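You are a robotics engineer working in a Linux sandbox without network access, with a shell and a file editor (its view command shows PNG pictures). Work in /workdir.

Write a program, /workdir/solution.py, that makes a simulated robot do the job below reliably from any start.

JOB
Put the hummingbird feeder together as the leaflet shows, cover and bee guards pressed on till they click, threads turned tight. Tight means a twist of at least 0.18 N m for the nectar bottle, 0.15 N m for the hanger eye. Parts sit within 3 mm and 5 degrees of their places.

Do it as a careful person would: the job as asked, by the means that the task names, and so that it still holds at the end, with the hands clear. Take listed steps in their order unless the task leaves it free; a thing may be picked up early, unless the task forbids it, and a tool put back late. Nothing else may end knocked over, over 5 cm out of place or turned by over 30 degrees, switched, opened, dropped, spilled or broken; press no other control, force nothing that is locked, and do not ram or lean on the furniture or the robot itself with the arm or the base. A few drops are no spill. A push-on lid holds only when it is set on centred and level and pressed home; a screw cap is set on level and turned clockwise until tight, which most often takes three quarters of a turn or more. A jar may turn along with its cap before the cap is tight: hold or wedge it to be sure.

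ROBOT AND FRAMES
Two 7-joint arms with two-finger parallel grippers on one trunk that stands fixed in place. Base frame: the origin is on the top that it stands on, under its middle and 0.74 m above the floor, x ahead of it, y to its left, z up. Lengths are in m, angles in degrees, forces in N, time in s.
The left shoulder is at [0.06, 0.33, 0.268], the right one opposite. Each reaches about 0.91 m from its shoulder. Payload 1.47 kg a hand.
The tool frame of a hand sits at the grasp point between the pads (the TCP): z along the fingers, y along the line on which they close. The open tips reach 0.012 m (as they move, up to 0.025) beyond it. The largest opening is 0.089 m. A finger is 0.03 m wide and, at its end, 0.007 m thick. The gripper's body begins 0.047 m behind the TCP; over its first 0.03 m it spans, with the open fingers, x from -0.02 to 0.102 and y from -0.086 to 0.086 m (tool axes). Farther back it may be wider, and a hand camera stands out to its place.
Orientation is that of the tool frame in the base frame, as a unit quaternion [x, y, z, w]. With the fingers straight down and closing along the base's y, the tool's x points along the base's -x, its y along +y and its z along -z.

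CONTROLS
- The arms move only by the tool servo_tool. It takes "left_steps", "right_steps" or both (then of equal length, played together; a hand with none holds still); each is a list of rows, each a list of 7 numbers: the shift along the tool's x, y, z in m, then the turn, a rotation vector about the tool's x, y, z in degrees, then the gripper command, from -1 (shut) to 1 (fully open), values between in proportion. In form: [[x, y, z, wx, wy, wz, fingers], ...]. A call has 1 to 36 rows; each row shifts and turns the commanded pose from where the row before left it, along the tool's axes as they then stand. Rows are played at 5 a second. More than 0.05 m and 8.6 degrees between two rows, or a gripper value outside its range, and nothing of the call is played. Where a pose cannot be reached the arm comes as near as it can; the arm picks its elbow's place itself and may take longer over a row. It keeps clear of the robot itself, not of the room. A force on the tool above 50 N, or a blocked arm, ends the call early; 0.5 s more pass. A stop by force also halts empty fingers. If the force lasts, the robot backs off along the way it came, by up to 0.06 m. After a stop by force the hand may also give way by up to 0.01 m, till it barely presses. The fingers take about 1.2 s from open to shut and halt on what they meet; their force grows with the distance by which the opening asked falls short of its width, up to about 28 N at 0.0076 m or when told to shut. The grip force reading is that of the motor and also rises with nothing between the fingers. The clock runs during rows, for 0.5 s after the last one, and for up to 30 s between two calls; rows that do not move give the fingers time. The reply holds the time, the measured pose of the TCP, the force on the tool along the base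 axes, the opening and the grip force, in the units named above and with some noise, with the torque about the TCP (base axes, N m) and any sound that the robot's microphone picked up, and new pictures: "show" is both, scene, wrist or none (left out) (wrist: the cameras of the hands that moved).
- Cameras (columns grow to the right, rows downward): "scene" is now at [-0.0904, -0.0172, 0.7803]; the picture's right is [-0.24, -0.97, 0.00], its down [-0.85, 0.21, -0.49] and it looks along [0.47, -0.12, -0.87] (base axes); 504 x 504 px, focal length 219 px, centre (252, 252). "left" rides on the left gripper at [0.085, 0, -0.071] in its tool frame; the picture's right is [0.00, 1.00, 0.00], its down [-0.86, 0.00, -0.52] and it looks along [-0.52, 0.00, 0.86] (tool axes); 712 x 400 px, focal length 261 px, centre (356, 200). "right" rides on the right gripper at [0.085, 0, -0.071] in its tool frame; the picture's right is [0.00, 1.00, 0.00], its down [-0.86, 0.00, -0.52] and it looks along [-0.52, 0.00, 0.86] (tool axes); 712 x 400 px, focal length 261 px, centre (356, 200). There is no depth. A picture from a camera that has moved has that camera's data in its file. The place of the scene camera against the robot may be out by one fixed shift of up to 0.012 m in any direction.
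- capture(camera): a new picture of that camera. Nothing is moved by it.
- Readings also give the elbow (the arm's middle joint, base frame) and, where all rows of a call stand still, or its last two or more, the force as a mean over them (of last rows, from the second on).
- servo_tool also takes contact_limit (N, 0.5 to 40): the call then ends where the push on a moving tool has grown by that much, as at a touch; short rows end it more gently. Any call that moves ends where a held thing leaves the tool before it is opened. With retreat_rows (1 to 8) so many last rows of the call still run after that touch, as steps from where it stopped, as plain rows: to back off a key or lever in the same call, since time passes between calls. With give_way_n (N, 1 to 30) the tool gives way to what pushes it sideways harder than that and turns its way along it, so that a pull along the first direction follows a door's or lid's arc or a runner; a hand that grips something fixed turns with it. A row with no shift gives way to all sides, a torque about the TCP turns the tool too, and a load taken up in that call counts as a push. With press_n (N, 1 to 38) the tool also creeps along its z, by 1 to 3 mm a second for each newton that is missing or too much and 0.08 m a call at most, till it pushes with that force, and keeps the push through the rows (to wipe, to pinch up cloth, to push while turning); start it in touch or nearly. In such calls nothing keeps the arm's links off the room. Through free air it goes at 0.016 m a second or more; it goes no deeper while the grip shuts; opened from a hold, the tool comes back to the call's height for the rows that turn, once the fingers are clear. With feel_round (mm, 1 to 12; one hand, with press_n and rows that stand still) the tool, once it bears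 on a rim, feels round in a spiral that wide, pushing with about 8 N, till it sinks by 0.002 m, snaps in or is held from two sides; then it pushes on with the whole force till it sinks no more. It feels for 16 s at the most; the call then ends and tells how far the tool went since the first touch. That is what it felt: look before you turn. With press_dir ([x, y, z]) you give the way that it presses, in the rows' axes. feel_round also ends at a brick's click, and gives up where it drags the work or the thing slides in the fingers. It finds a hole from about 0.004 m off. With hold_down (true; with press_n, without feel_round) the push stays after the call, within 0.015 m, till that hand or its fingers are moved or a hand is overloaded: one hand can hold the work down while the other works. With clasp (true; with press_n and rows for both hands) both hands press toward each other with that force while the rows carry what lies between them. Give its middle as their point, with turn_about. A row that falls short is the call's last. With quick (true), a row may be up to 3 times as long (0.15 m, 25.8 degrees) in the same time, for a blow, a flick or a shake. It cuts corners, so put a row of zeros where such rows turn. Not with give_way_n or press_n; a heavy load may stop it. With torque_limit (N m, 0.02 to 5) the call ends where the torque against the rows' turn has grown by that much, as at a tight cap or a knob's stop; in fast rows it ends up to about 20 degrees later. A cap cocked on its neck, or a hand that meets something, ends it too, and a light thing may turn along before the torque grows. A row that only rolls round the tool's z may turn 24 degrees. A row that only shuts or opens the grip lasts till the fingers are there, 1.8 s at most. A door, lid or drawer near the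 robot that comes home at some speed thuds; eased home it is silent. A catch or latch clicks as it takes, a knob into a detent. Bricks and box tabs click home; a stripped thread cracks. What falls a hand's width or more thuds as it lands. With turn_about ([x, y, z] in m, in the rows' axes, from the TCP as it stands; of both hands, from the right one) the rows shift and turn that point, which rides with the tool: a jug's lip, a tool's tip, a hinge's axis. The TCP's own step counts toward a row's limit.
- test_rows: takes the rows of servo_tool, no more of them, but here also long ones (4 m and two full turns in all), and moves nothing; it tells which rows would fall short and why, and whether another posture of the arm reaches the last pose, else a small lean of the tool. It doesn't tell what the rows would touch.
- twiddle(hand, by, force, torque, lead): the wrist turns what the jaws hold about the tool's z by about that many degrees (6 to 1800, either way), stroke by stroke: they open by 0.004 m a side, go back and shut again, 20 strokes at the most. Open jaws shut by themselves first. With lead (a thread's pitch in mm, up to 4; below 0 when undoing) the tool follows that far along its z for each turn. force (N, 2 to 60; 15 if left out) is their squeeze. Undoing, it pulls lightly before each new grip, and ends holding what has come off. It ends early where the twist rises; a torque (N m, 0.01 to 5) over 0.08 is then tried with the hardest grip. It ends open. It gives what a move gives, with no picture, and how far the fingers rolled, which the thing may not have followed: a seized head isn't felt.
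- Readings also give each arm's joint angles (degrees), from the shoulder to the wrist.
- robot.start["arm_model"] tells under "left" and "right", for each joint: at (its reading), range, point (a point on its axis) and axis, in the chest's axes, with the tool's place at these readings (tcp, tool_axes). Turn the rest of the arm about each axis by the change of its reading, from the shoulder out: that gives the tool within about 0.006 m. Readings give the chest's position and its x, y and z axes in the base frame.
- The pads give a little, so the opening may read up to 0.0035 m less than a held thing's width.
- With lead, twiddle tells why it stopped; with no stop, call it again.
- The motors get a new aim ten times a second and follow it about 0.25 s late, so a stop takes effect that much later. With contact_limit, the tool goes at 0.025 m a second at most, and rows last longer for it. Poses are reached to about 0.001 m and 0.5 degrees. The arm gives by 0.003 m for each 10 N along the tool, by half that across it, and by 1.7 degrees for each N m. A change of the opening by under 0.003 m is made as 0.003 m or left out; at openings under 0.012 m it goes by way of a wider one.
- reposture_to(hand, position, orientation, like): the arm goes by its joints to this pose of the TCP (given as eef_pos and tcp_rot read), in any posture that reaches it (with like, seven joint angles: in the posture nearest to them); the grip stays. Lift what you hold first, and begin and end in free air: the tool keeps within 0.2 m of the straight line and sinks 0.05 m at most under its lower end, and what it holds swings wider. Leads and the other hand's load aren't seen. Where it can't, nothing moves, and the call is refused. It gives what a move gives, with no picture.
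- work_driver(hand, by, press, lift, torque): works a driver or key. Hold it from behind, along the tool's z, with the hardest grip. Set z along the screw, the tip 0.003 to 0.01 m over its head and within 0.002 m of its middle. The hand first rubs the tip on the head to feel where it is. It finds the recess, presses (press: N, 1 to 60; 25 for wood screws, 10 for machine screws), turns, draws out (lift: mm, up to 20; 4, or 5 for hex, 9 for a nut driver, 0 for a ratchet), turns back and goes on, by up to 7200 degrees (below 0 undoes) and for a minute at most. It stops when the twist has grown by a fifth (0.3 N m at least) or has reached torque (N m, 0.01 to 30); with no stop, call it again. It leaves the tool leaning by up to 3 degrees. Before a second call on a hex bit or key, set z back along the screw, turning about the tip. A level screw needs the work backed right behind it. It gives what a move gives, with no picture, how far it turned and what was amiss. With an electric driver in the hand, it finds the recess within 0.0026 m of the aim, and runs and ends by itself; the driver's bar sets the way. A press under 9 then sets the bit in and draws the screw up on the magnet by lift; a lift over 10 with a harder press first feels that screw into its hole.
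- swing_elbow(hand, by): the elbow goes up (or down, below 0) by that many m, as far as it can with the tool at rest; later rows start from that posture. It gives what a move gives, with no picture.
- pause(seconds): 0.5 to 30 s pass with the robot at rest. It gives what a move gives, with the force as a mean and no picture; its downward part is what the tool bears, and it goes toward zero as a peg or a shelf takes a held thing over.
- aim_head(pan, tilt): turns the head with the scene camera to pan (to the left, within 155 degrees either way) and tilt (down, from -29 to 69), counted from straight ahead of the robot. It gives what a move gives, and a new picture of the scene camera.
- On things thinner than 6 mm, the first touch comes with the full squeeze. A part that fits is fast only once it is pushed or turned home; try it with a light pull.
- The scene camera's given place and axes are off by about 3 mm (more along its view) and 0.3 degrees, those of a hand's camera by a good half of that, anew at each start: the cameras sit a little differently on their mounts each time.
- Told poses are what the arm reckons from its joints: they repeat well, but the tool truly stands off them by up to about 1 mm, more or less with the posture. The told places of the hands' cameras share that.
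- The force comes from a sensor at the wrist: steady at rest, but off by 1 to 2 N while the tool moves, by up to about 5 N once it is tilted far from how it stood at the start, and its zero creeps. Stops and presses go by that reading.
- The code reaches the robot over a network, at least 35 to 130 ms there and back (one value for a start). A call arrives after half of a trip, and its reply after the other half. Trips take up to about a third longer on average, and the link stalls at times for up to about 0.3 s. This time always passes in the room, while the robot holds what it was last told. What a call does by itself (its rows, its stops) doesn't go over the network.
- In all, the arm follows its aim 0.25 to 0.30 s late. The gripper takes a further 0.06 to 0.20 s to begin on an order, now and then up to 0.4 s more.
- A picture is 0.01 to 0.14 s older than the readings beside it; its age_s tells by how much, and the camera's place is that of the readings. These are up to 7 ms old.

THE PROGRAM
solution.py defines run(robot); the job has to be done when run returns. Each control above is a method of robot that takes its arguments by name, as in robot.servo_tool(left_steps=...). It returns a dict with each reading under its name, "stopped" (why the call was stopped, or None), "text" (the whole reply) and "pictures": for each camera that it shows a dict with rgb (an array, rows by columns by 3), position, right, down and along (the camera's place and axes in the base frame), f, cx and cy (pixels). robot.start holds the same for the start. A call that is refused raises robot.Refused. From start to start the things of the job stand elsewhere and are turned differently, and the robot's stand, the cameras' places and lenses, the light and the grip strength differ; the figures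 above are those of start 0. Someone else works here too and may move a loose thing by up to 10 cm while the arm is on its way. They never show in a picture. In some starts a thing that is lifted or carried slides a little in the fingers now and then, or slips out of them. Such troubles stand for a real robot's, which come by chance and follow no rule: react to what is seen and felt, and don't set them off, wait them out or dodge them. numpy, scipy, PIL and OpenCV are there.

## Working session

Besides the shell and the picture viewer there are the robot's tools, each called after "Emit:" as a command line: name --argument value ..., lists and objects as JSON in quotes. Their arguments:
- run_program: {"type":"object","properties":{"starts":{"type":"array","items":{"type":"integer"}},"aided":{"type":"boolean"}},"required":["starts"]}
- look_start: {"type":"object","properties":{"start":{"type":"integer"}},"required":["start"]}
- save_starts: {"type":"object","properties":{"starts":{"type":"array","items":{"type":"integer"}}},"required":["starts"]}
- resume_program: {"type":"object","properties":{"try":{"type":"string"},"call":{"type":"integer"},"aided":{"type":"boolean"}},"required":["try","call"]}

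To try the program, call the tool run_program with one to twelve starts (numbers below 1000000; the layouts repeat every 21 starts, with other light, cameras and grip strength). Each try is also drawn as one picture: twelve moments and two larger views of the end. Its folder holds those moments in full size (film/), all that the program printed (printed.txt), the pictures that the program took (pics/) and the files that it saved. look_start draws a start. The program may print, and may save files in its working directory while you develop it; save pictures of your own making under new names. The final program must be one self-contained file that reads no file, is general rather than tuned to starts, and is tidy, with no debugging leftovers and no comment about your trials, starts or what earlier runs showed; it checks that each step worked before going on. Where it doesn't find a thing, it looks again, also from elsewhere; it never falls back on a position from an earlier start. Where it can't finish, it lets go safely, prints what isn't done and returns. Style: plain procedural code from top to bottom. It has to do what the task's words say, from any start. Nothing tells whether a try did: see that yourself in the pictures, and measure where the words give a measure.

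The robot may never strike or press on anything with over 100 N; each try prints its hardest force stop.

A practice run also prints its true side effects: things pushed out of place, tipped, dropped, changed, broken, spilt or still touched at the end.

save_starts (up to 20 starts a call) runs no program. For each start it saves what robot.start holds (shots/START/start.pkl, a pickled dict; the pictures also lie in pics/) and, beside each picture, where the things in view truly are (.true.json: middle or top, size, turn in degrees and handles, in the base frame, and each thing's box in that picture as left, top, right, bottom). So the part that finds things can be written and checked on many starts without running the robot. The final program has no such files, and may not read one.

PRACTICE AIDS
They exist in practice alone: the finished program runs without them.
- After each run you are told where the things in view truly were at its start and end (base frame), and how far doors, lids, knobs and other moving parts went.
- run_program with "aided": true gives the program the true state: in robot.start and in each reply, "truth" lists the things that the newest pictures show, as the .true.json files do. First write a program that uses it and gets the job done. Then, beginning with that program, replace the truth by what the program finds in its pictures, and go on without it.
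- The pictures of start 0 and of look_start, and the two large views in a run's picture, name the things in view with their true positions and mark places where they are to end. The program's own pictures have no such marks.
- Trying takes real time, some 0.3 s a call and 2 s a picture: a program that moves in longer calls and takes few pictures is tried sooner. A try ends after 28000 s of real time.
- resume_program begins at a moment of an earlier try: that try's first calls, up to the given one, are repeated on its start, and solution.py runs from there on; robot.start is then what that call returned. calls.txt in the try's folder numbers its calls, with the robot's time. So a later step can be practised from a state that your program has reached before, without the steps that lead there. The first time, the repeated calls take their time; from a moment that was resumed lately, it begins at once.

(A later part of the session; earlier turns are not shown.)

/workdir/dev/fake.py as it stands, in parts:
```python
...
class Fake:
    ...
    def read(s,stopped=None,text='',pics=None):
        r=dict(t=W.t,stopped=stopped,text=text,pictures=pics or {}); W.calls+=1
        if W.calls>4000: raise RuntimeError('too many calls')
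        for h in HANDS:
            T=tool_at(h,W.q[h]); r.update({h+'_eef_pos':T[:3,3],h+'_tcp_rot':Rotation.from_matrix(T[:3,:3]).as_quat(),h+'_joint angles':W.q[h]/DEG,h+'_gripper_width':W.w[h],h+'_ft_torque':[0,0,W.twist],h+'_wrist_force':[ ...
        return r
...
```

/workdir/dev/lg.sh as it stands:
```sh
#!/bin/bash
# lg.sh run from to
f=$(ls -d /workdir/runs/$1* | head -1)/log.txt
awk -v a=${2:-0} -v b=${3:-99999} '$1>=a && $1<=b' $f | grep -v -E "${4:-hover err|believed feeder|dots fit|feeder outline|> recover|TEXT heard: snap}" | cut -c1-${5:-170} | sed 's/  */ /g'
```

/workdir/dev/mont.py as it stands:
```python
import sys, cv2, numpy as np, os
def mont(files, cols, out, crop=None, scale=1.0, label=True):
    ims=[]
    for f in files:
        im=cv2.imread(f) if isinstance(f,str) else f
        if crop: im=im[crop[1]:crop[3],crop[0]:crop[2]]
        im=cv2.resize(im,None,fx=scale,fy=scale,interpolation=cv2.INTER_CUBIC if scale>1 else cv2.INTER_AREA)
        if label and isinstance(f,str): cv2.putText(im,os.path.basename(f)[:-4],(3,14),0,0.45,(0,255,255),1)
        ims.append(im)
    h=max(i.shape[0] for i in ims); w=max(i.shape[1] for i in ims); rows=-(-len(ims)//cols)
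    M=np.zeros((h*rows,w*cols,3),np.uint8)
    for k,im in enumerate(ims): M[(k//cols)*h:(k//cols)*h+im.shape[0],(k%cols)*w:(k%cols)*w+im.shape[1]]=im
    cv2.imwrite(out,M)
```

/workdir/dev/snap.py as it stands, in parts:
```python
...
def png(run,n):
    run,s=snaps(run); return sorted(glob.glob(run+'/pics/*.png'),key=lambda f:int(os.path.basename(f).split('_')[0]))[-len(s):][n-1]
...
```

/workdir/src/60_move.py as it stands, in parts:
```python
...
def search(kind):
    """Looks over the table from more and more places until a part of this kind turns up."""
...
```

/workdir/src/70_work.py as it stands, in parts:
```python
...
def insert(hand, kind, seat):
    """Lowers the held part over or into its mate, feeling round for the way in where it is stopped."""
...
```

View /workdir/tmp/m.png

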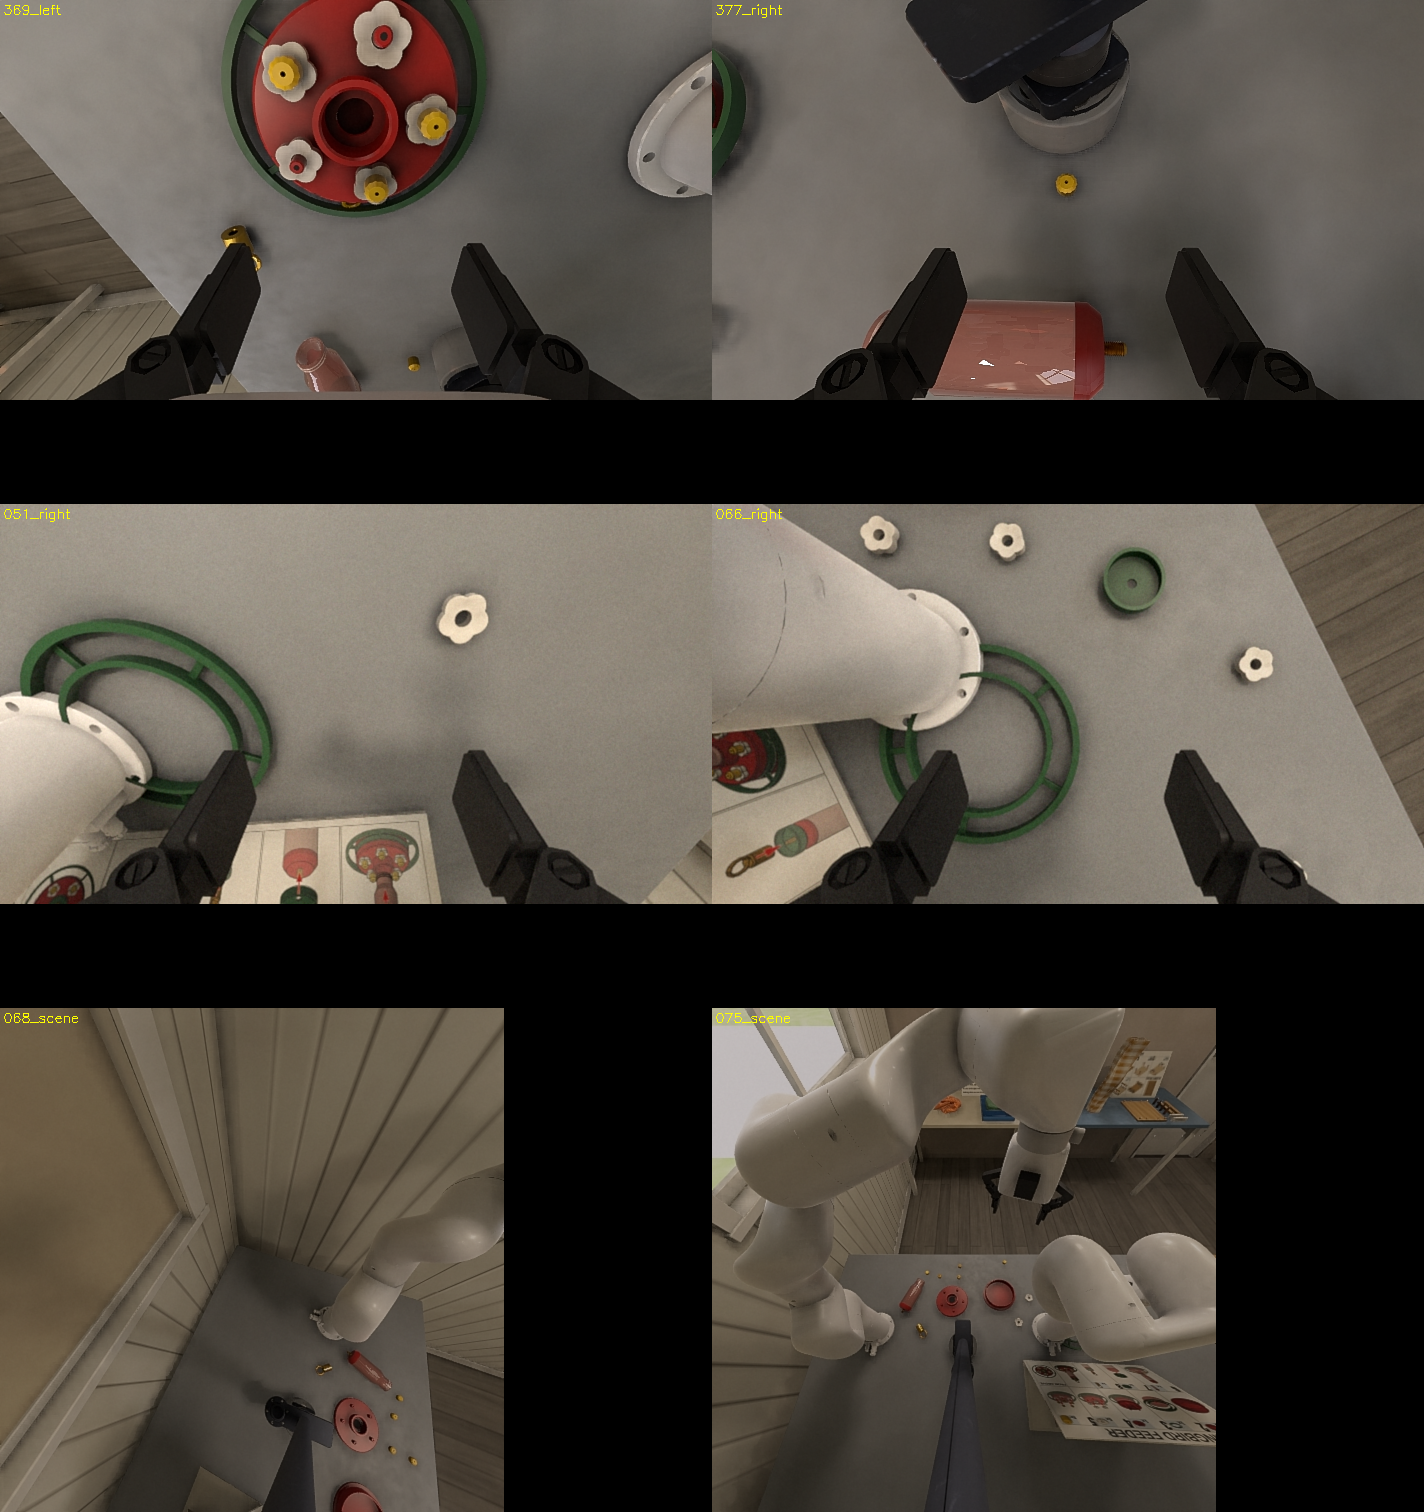

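```bash
cd /workdir; python - <<'E'
import glob,re,numpy as np
n=0
for r in sorted(glob.glob('runs/019*')+glob.glob('runs/022*')):
    L=open(r+'/log.txt').read().split('\n')
    for i,l in enumerate(L):
        if 'true-believed load' in l:
            n+=1
            m=re.search(r'\[(.*)\] tilt (\S+)',l); v=np.array(eval('['+m.group(1)+']')); t=m.group(2)
            k=L[i-1].split()[4]
            if k in('ring','basin'): continue
            if np.abs(v).max()>1.3 or (t!='None' and 3<float(t)<80): print(r[5:],re.sub(' +',' ',L[i-1])[:100],v,t)
print(n)
E
dev/lg.sh 022_start105 352 385 XXX; dev/lg.sh 022_start101 698 712
```

```text
019_start88  162.1 c110 p24 load flower [-1.76,-1.08,-0.01] [0.,0.,0.] 0.705 [-0.31 -1.81 -0.5 ] 0
019_start88  197.0 c137 p28 load flower [-1.15,1.03,0.] [0.,0.,0.] 0.429 [1.31 0.7  0.2 ] 0
019_start88  277.1 c187 p34 load flower [-1.55,-1.12,0.01] [0.,0.,0.] 0.57 [-1.27 -1.47 -0.2 ] 0
019_start89  541.3 c366 p57 load bottle [-0.34,-0.03,5.78] [0.,2.46,-0.] 0.16 [-5.   -0.28 -5.02] 0
019_start89  568.8 c383 p59 load bottle [0.66,-0.12,-0.96] [0.,0.43,-0.] 0.713 [ 0.8   0.21 -7.9 ] 0
019_start89  726.8 c477 p67 load eye [-0.38,0.01,-0.64] [-0.,2.96,0.] 0.512 [-0.86 -0.28 -1.14] 4
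019_start89  756.7 c495 p69 load eye [-0.46,0.08,-0.77] [-0.,-0.18,-0.] 0.404 [-1.38  0.19  0.  ] 0
019_start90  318.1 c201 p37 load flower [-1.03,0.48,0.] [0.,0.,0.] 0.0505 [-0.16  1.37  0.1 ] 0
019_start90  596.7 c386 p58 load bottle [0.44,0.17,-0.98] [-0.,1.01,0.] 0.768 [-4.63  0.01 -4.71] 0
019_start90  622.4 c403 p60 load bottle [1.61,-0.18,-2.33] [-0.,0.73,0.] 0.694 [-0.28 -1.11 -8.5 ] 0
019_start91  138.1 c91 p22 load flower [-1.3,-1.23,-0.01] [0.,0.,0.] 0.195 [ 0.31 -1.38 -0.1 ] 0
019_start91  171.4 c114 p25 load flower [-1.59,1.06,0.] [0.,0.,0.] 0.26 [-0.65  1.54  0.4 ] 0
019_start92  142.9 c90 p22 load flower [-1.79,-1.13,-0.01] [0.,0.,0.] 0.213 [ 0.08 -1.59 -0.2 ] 0
019_start92  210.1 c136 p28 load flower [-1.78,-2.33,0.01] [0.,0.,0.] 0.168 [ 0.08 -1.38  0.2 ] 0
019_start92  268.1 c176 p33 load flower [-1.95,-1.21,0.] [0.,0.,0.] 0.218 [-0.31 -1.84 -0.1 ] 0
019_start92  303.0 c199 p36 load flower [-1.35,-1.13,0.01] [0.,0.,0.] 0.708 [-0.31 -1.59  0.01] 0
019_start92  382.4 c248 p42 load guard [-1.42,0.04,0.] [0.,0.,0.] 0.57 [-0.24  0.57 -1.6 ] 0
019_start93  181.1 c122 p25 load flower [-1.78,0.11,-0.] [0.,0.,0.] 0.236 [-0.05  1.32 -0.4 ] 0
019_start93  184.5 c125 p26 load flower [-1.35,0.92,-0.] [0.,0.,0.] 0.155 [ 0.07  1.51 -0.2 ] 0
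019_start93  272.8 c189 p34 load flower [-1.25,-1.45,0.] [0.,0.,0.] 0.301 [ 0.29 -1.67  0.1 ] 0
019_start93  310.5 c216 p38 load flower [-1.96,-1.73,0.01] [0.,0.,0.] 0.206 [ 0.   -1.32 -0.2 ] 0
019_start93  556.6 c386 p59 load bottle [1.41,-0.4,3.79] [0.,2.07,-0.] 0.0539 [-5.62  0.28 -5.15] 0
019_start93  584.1 c404 p61 load bottle [-0.18,-0.2,-1.12] [-0.,0.32,0.] 0.661 [-1.1  -0.72 -7.8 ] 0
019_start93  736.0 c498 p70 load eye [-2.39,0.17,0.56] [0.,-2.48,-0.] 0.517 [-1.46  0.24 -0.33] 2
019_start95  120.4 c79 p19 load flower [-1.59,1.06,0.] [0.,0.,0.] 0.571 [-0.3   1.42  0.5 ] 0
019_start95  152.1 c102 p22 load flower [-2.18,-0.8,0.01] [0.,0.,0.] 0.515 [ 0.   -1.38 -0.2 ] 0
019_start95  217.7 c148 p28 load flower [-1.82,1.12,-0.01] [0.,0.,0.] 0.711 [-0.42  1.47 -0.3 ] 0
019_start95  255.7 c174 p31 load flower [-1.95,0.95,-0.] [0.,0.,0.] 0.153 [-0.35  1.48 -0.  ] 0
019_start95  541.9 c381 p57 load bottle [-0.67,0.,1.19] [-0.,1.72,0.] 0.752 [-4.11 -0.09 -6.38] 0
019_start95  567.5 c398 p59 load bottle [0.78,0.22,-1.56] [-0.,0.62,0.] 0.738 [ 0.12 -0.04 -8.  ] 0
019_start95  724.6 c481 p65 load eye [2.88,0.09,-2.07] [0.,-7.27,-0.] 0.542 [1.51 0.15 0.62] 98
019_start95  760.5 c500 p67 load eye [3.06,-1.45,-4.1] [0.,7.5,0.] 0.366 [-0.94  1.45 -0.68] 8
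022_start101  132.8 c90 p22 load flower [-1.93,-1.67,-0.] [0.,0.,0.] 0.123 [-0.31 -1.37  0.1 ] 0
022_start101  164.9 c114 p25 load flower [-1.83,-1.24,0.] [0.,0.,0.] 0.262 [-0.05 -1.38 -0.5 ] 0
022_start101  551.2 c392 p61 load bottle [-0.16,-0.25,-0.02] [-0.,0.17,0.] 0.728 [-6.87  0.58 -4.33] 1
022_start101  586.8 c412 p63 load bottle [0.99,-0.11,-0.78] [0.,0.69,-0.] 0.711 [ 0.21 -0.46 -8.6 ] 0
022_start101  736.2 c508 p71 load eye [-0.96,-0.01,-0.45] [-0.,3.06,0.] 0.537 [-1.35 -0.08 -2.27] 6
022_start101  764.4 c526 p73 load eye [1.49,-0.15,0.37] [0.,-0.04,0.] 0.302 [-0.46 -0.13  3.6 ] 0
022_start102  196.7 c136 p28 load flower [-1.28,0.5,0.] [0.,0.,0.] 0.166 [ 0.42  1.33 -0.4 ] 0
022_start102  263.4 c182 p34 load flower [-1.37,0.44,0.] [0.,0.,0.] 0.143 [0.55 1.35 0.2 ] 0
022_start102  473.4 c330 p52 load bottle [-2.83,0.57,2.95] [0.,-0.93,-0.] 0.695 [-6.17  0.49 -3.16] 2
022_start102  498.2 c347 p54 load bottle [1.06,-0.27,-1.17] [-0.,0.83,-0.] 0.678 [-0.54  0.32 -7.6 ] 0
022_start102  657.2 c449 p62 load eye [0.93,-0.04,-2.28] [0.,4.22,-0.] 0.542 [-1.61  0.36  0.04] 5
022_start103  507.3 c348 p56 load bottle [-1.38,-0.11,1.47] [-0.,-0.07,0.] 0.726 [-6.3  -0.35 -4.81] 0
022_start103  538.2 c367 p58 load bottle [0.92,0.24,-1.44] [0.,0.82,0.] 0.692 [-0.8  -0.34 -7.9 ] 0
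022_start103  644.3 c433 p62 load moat [-5.4,-0.06,-3.96] [-0.,-31.,-0.] 0.375 [ 0.2   0.22 -6.1 ] 0
022_start103  665.4 c446 p63 load moat [-1.65,-0.07,-4.55] [-0.,2.23,-0.] 0.856 [ 0.65 -0.31 -5.8 ] 0
022_start103  770.1 c510 p70 load eye [-0.35,0.02,-1.74] [-0.,-0.09,0.] 0.406 [-1.74 -0.65 -0.5 ] 0
022_start104  163.2 c106 p24 load flower [-1.2,-1.62,0.01] [0.,0.,0.] 0.0802 [-0.35 -2.06 -0.9 ] 0
022_start104  233.7 c154 p30 load flower [-0.04,1.14,-0.] [0.,0.,0.] 0.174 [-0.53  2.03  0.3 ] 0
022_start105  246.0 c165 p32 load flower [0.,0.,0.] [0.,0.,0.] 0 [-0.86  1.45 -0.4 ] 0
022_start105  336.6 c226 p38 load flower [-0.85,-0.4,-0.] [0.,0.,0.] 0.246 [ 0.03 -1.74  0.  ] 0
022_start105  370.9 c250 p41 load guard [-3.41,-2.58,0.01] [0.,0.,0.] 0.078 [ -0.7  -0.4 -43.5] 3
022_start105  393.4 c264 p42 load guard [-0.98,3.43,0.01] [0.,0.,0.] 0.0257 [ -0.8   0.1 -44.1] 2
022_start105  631.7 c424 p61 load bottle [-0.25,0.3,0.5] [-0.,-0.15,0.] 0.574 [-6.42 -0.24 -3.53] 0
022_start105  661.1 c443 p63 load bottle [2.43,-0.6,1.38] [0.,1.8,-0.] 0.414 [ 1.26 -0.26 -2.4 ] 1
022_start105  680.3 c455 p64 load bottle [-2.2,-0.1,-1.51] [0.,-1.22,-0.] 0.261 [ 0.64 -0.37 -1.9 ] 1
022_start105  686.6 c461 p65 load bottle [4.32,-0.14,-1.94] [0.,2.19,-0.] 0.353 [ 0.53 -0.41 -8.8 ] 1
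022_start105  693.8 c467 p66 load bottle [1.64,-0.07,-2.33] [0.,0.57,0.] 0.357 [ 0.99 -0.73 -8.5 ] 0
022_start105  700.0 c473 p67 load bottle [-0.52,-0.02,-2.58] [0.,-0.46,0.] 0.365 [ 0.4 -0.1 -9.4] 1
022_start105  706.7 c479 p68 load bottle [2.05,-0.06,-2.65] [0.,1.05,0.] 0.357 [ 0.5 -0.1 -9. ] 1
022_start105  713.1 c485 p69 load bottle [1.53,-0.13,0.27] [0.,0.75,-0.] 0.184 [  1.   -0.6 -10. ] 1
022_start105  722.2 c491 p70 load bottle [1.13,-0.1,-3.4] [-0.,0.53,0.] 0.35 [  0.1   0.1 -10.4] 1
022_start105  730.0 c497 p71 load bottle [-2.68,0.08,-4.05] [-0.,-1.57,-0.] 0.399 [  0.7   0.  -11.6] 0
022_start105  735.9 c503 p72 load bottle [0.18,0.03,-4.46] [0.,-0.1,-0.] 0.445 [  0.1   0.2 -10.9] 0
022_start105  742.2 c509 p73 load bottle [-2.89,-0.01,-4.29] [0.,-1.85,0.] 0.291 [ -0.3   0.2 -11.9] 0
022_start105  749.3 c515 p74 load bottle [-3.73,0.02,-0.25] [-0.,-2.12,-0.] 0.208 [  0.7   0.1 -12.6] 0
022_start105  755.3 c521 p75 load bottle [-3.94,0.01,-1.57] [0.,-2.37,0.] 0.249 [  0.   -0.3 -13.4] 1
022_start105  761.9 c527 p76 load bottle [-3.72,0.04,-0.34] [0.,-2.09,0.] 0.213 [  0.1  -0.1 -12.9] 1
022_start105  768.4 c533 p77 load bottle [-4.71,-0.05,-1.42] [-0.,-2.44,-0.] 0.129 [  0.5   0.4 -14.1] 0
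022_start106  239.0 c157 p31 load flower [-1.47,0.84,0.] [0.,0.,0.] 0.171 [0.03 1.52 0.4 ] 0
022_start106  535.5 c354 p55 load bottle [0.42,0.12,6.61] [-0.,0.87,0.] 0.123 [-5.57 -0.08 -5.15] 0
022_start106  568.5 c373 p57 load bottle [0.81,-0.17,-0.71] [0.,0.93,-0.] 0.669 [-0.41  0.32 -7.8 ] 0
022_start106  725.4 c470 p65 load eye [-3.26,1.48,2.36] [-0.,0.74,0.] 0.33 [-0.74 -0.81 -0.2 ] 5
022_start106  751.8 c487 p67 load eye [-1.95,0.04,0.63] [-0.,1.32,0.] 0.471 [-1.59  0.35 -0.59] 0
022_start107  192.6 c125 p26 load flower [0.,0.,0.] [0.,0.,0.] 0 [0.01 1.46 0.36] 0
022_start107  253.4 c167 p31 load flower [-1.33,1.06,-0.] [0.,0.,0.] 0.688 [-0.1   1.47 -0.3 ] 0
022_start107  291.2 c191 p34 load flower [-1.65,-1.62,0.] [0.,0.,0.] 0.211 [ 0.12 -1.61  0.2 ] 0
022_start107  545.7 c366 p55 load bottle [-3.5,-0.01,8.58] [-0.,-1.69,-0.] 0.448 [-5.92  0.12 -3.77] 0
022_start107  580.8 c387 p57 load bottle [0.68,0.02,-1.27] [-0.,0.45,0.] 0.674 [ 0.39 -0.61 -8.2 ] 0
022_start107  769.2 c508 p67 load eye [1.99,2.17,-1.65] [-0.,4.62,0.] 0.34 [-0.87 -1.16 -0.32] 6
022_start96  187.6 c131 p27 load flower [-1.66,-1.25,-0.] [0.,0.,0.] 0.136 [-0.61 -1.32  0.1 ] 0
022_start96  300.9 c219 p36 load flower [-1.12,1.08,0.01] [0.,0.,0.] 0.229 [-0.   -1.39  0.1 ] 0
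022_start96  612.2 c435 p58 load bottle [-3.9,-0.1,14.1] [-0.,1.62,0.] 0.518 [-5.73  0.24 -5.81] 1
022_start96  639.3 c452 p60 load bottle [3.47,0.03,-0.9] [-0.,1.12,-0.] 0.549 [ 0.47  0.36 -2.7 ] 0
022_start96  658.0 c464 p61 load bottle [-1.14,-0.12,-2.18] [0.,-0.68,0.] 0.256 [ 0.06 -0.1  -3.1 ] 0
022_start96  668.4 c471 p62 load bottle [-1.89,-0.06,-0.81] [0.,-0.45,-0.] 0.366 [-0.76  0.3  -7.6 ] 1
022_start96  682.4 c481 p63 load bottle [22.3,-0.4,-3.] [0.,13.,-0.] 0.313 [ 5.49 -1.38 -8.8 ] 10
022_start96  689.7 c487 p64 load bottle [-1.25,0.02,-0.] [0.,-0.25,-0.] 0.206 [  0.1   0.1 -10.3] 1
022_start96  699.1 c494 p65 load bottle [0.98,-0.03,-3.7] [0.,0.91,0.] 0.41 [ -0.7  -0.1 -11.1] 1
022_start96  710.4 c502 p66 load bottle [-8.64,-0.04,1.64] [-0.,-4.21,-0.] 0.211 [ -1.5   0.3 -11.1] 1
022_start96  716.3 c508 p67 load bottle [-2.96,-0.01,-0.3] [0.,-1.25,-0.] 0.19 [ -0.4   0.2 -11.1] 1
022_start96  722.5 c514 p68 load bottle [-3.,0.02,-0.23] [-0.,-1.26,-0.] 0.242 [ -0.7   0.1 -12.6] 0
022_start96  730.0 c521 p69 load bottle [-0.56,0.08,2.58] [-0.,-0.,-0.] 0.197 [ -1.3   0.1 -12.6] 1
022_start96  744.5 c529 p70 load bottle [-4.42,-0.03,0.04] [-0.,-1.99,-0.] 0.212 [ -0.3   0.5 -12.3] 1
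022_start96  750.7 c535 p71 load bottle [-3.59,0.03,1.61] [0.,-1.59,-0.] 0.226 [ -0.6   0.3 -12.9] 0
022_start96  758.0 c541 p72 load bottle [-1.97,0.03,-0.42] [0.,-0.69,-0.] 0.225 [ -0.6   0.3 -13.4] 1
022_start96  764.0 c547 p73 load bottle [0.28,0.01,-1.31] [0.,0.48,-0.] 0.203 [  0.1   0.3 -13.5] 1
022_start96  773.7 c554 p74 load bottle [-3.15,0.03,-0.26] [0.,-1.43,-0.] 0.167 [  0.   -0.3 -14.2] 0
022_start97  140.2 c93 p22 load flower [-1.48,0.86,0.01] [0.,0.,0.] 0.0877 [0.06 1.38 0.2 ] 0
022_start97  392.0 c260 p47 load bottle [-2.8,0.1,9.6] [-0.,1.24,0.] 0.191 [-6.89 -0.   -5.94] 0
022_start98  472.6 c332 p52 load bottle [-1.15,-0.32,1.12] [0.,-1.08,-0.] 0.00413 [-4.79 -0.03 -5.77] 0
022_start98  496.5 c349 p54 load bottle [-0.3,0.07,-0.45] [-0.,0.51,0.] 0.724 [-0.04 -0.1  -8.2 ] 0
022_start99  308.0 c207 p36 load flower [-0.94,1.2,0.] [0.,0.,0.] 0.649 [-0.54  1.35 -0.1 ] 0
345
 354.9 c238 p39 shows flower 0.779
 354.9 c238 p39 > mount guard ========= 
 354.9 c238 p39 > pick_up guard [0.65,-0.18] right lean 0 cost 0.448 [16.9,31.3,-0.3,96.8,0.2,51.9,52.5]
 357.1 c239 p39 > follow right 1 [16.9,31.3,-0.3,96.8,0.2,51.9,52.5]
 359.3 c242 p40 examine guard (([647.,-177.] 0.967 0.991) ([647.,-177.] 0.967 0.991))
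 365.7 c245 p40 gripped guard w 16.0 tcp [647.,-177.1,28.1] F 28.2
 366.7 c247 p40 WIDTH servo_tool 16.0 12.4
 368.1 c247 p40 > put_on guard right
 368.1 c247 p40 > follow right 1 [25.6,2.3,-1.9,130.7,0.3,47.2,48.]
 370.9 c250 p41 load guard [-3.41,-2.58,0.01] [0.,0.,0.] 0.078
 370.9 c250 p41 true-believed load (tool axes) [-0.7,-0.4,-43.5] tilt 3
 370.9 c250 p41 feeder outline [506.3,-170.3] 0.878
 370.9 c250 p41 dots fit [-0.01,0.06,0.13] [0.03,0.05,0.02,0.04,0.03]
 370.9 c250 p41 true-believed feeder [-0.33,0.2] cover [-0.33,0.2] 0.354
 375.2 c253 p41 hover err [-0.33,0.2]
 378.7 c254 p41 touch at 50.5
 380.3 c255 p41 pressed to 50.4
 382.9 c257 p41 home at 50.2
 384.9 c258 p41 click? 20 0 50.3 (-5.7 -1.9 20.3)
 700.5 c482 p68 examine eye (([325.,21.9] 1 0.761) ([325.,21.9] 1 0.761))
 706.1 c485 p68 gripped eye w 22.0 tcp [338.6,50.9,30.1] F 28.3
 707.2 c487 p68 STOP servo_tool stopped in row 3 (left hand): the held thing left the tool; the commanded pose is now the measured one
 707.2 c487 p68 WIDTH servo_tool 22.0 0
 708.4 c487 p68 SETBACK the eye slipped out of the fingers
 711.2 c490 p68 NEW eye [332.,36.,11.] tilt 90
 711.2 c490 p69 > mount eye ========= 
 711.2 c490 p69 > shift eye
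 711.2 c490 p69 > pick_up eye [0.32,0.01] left lean 57 cost 1.11 [-77.2,55.4,79.4,148.5,0.4,37.7,-105.]
```

```bash
cd /workdir; cat > tmp/a.py <<'E'
exec(open('/workdir/dev/snap.py').read())
import sys; sys.path.insert(0,'/workdir/dev')
from mont import mont
import re
def first(run,kind,k=0):
    L=[l for l in open(glob.glob('/workdir/runs/'+run+'/log.txt')[0]) if ' load '+kind in l]
    return png(run,int(re.search(r' p(\d+)',L[k]).group(1)))
F=[png('022_start96',60),png('022_start98',54),png('022_start105',63),png('022_start103',62),first('022_start98','moat'),first('022_start102','moat'),png('022_start105',41),first('022_start98','guard'),first('022_start98','flower'),png('022_start101',73),png('022_start106',67),png('022_start107',26)]
mont(F,3,'/workdir/tmp/m.png',crop=(156,130,556,400),scale=1.25)
E
cd /workdir; python tmp/a.py
```

```text
(no output)
```

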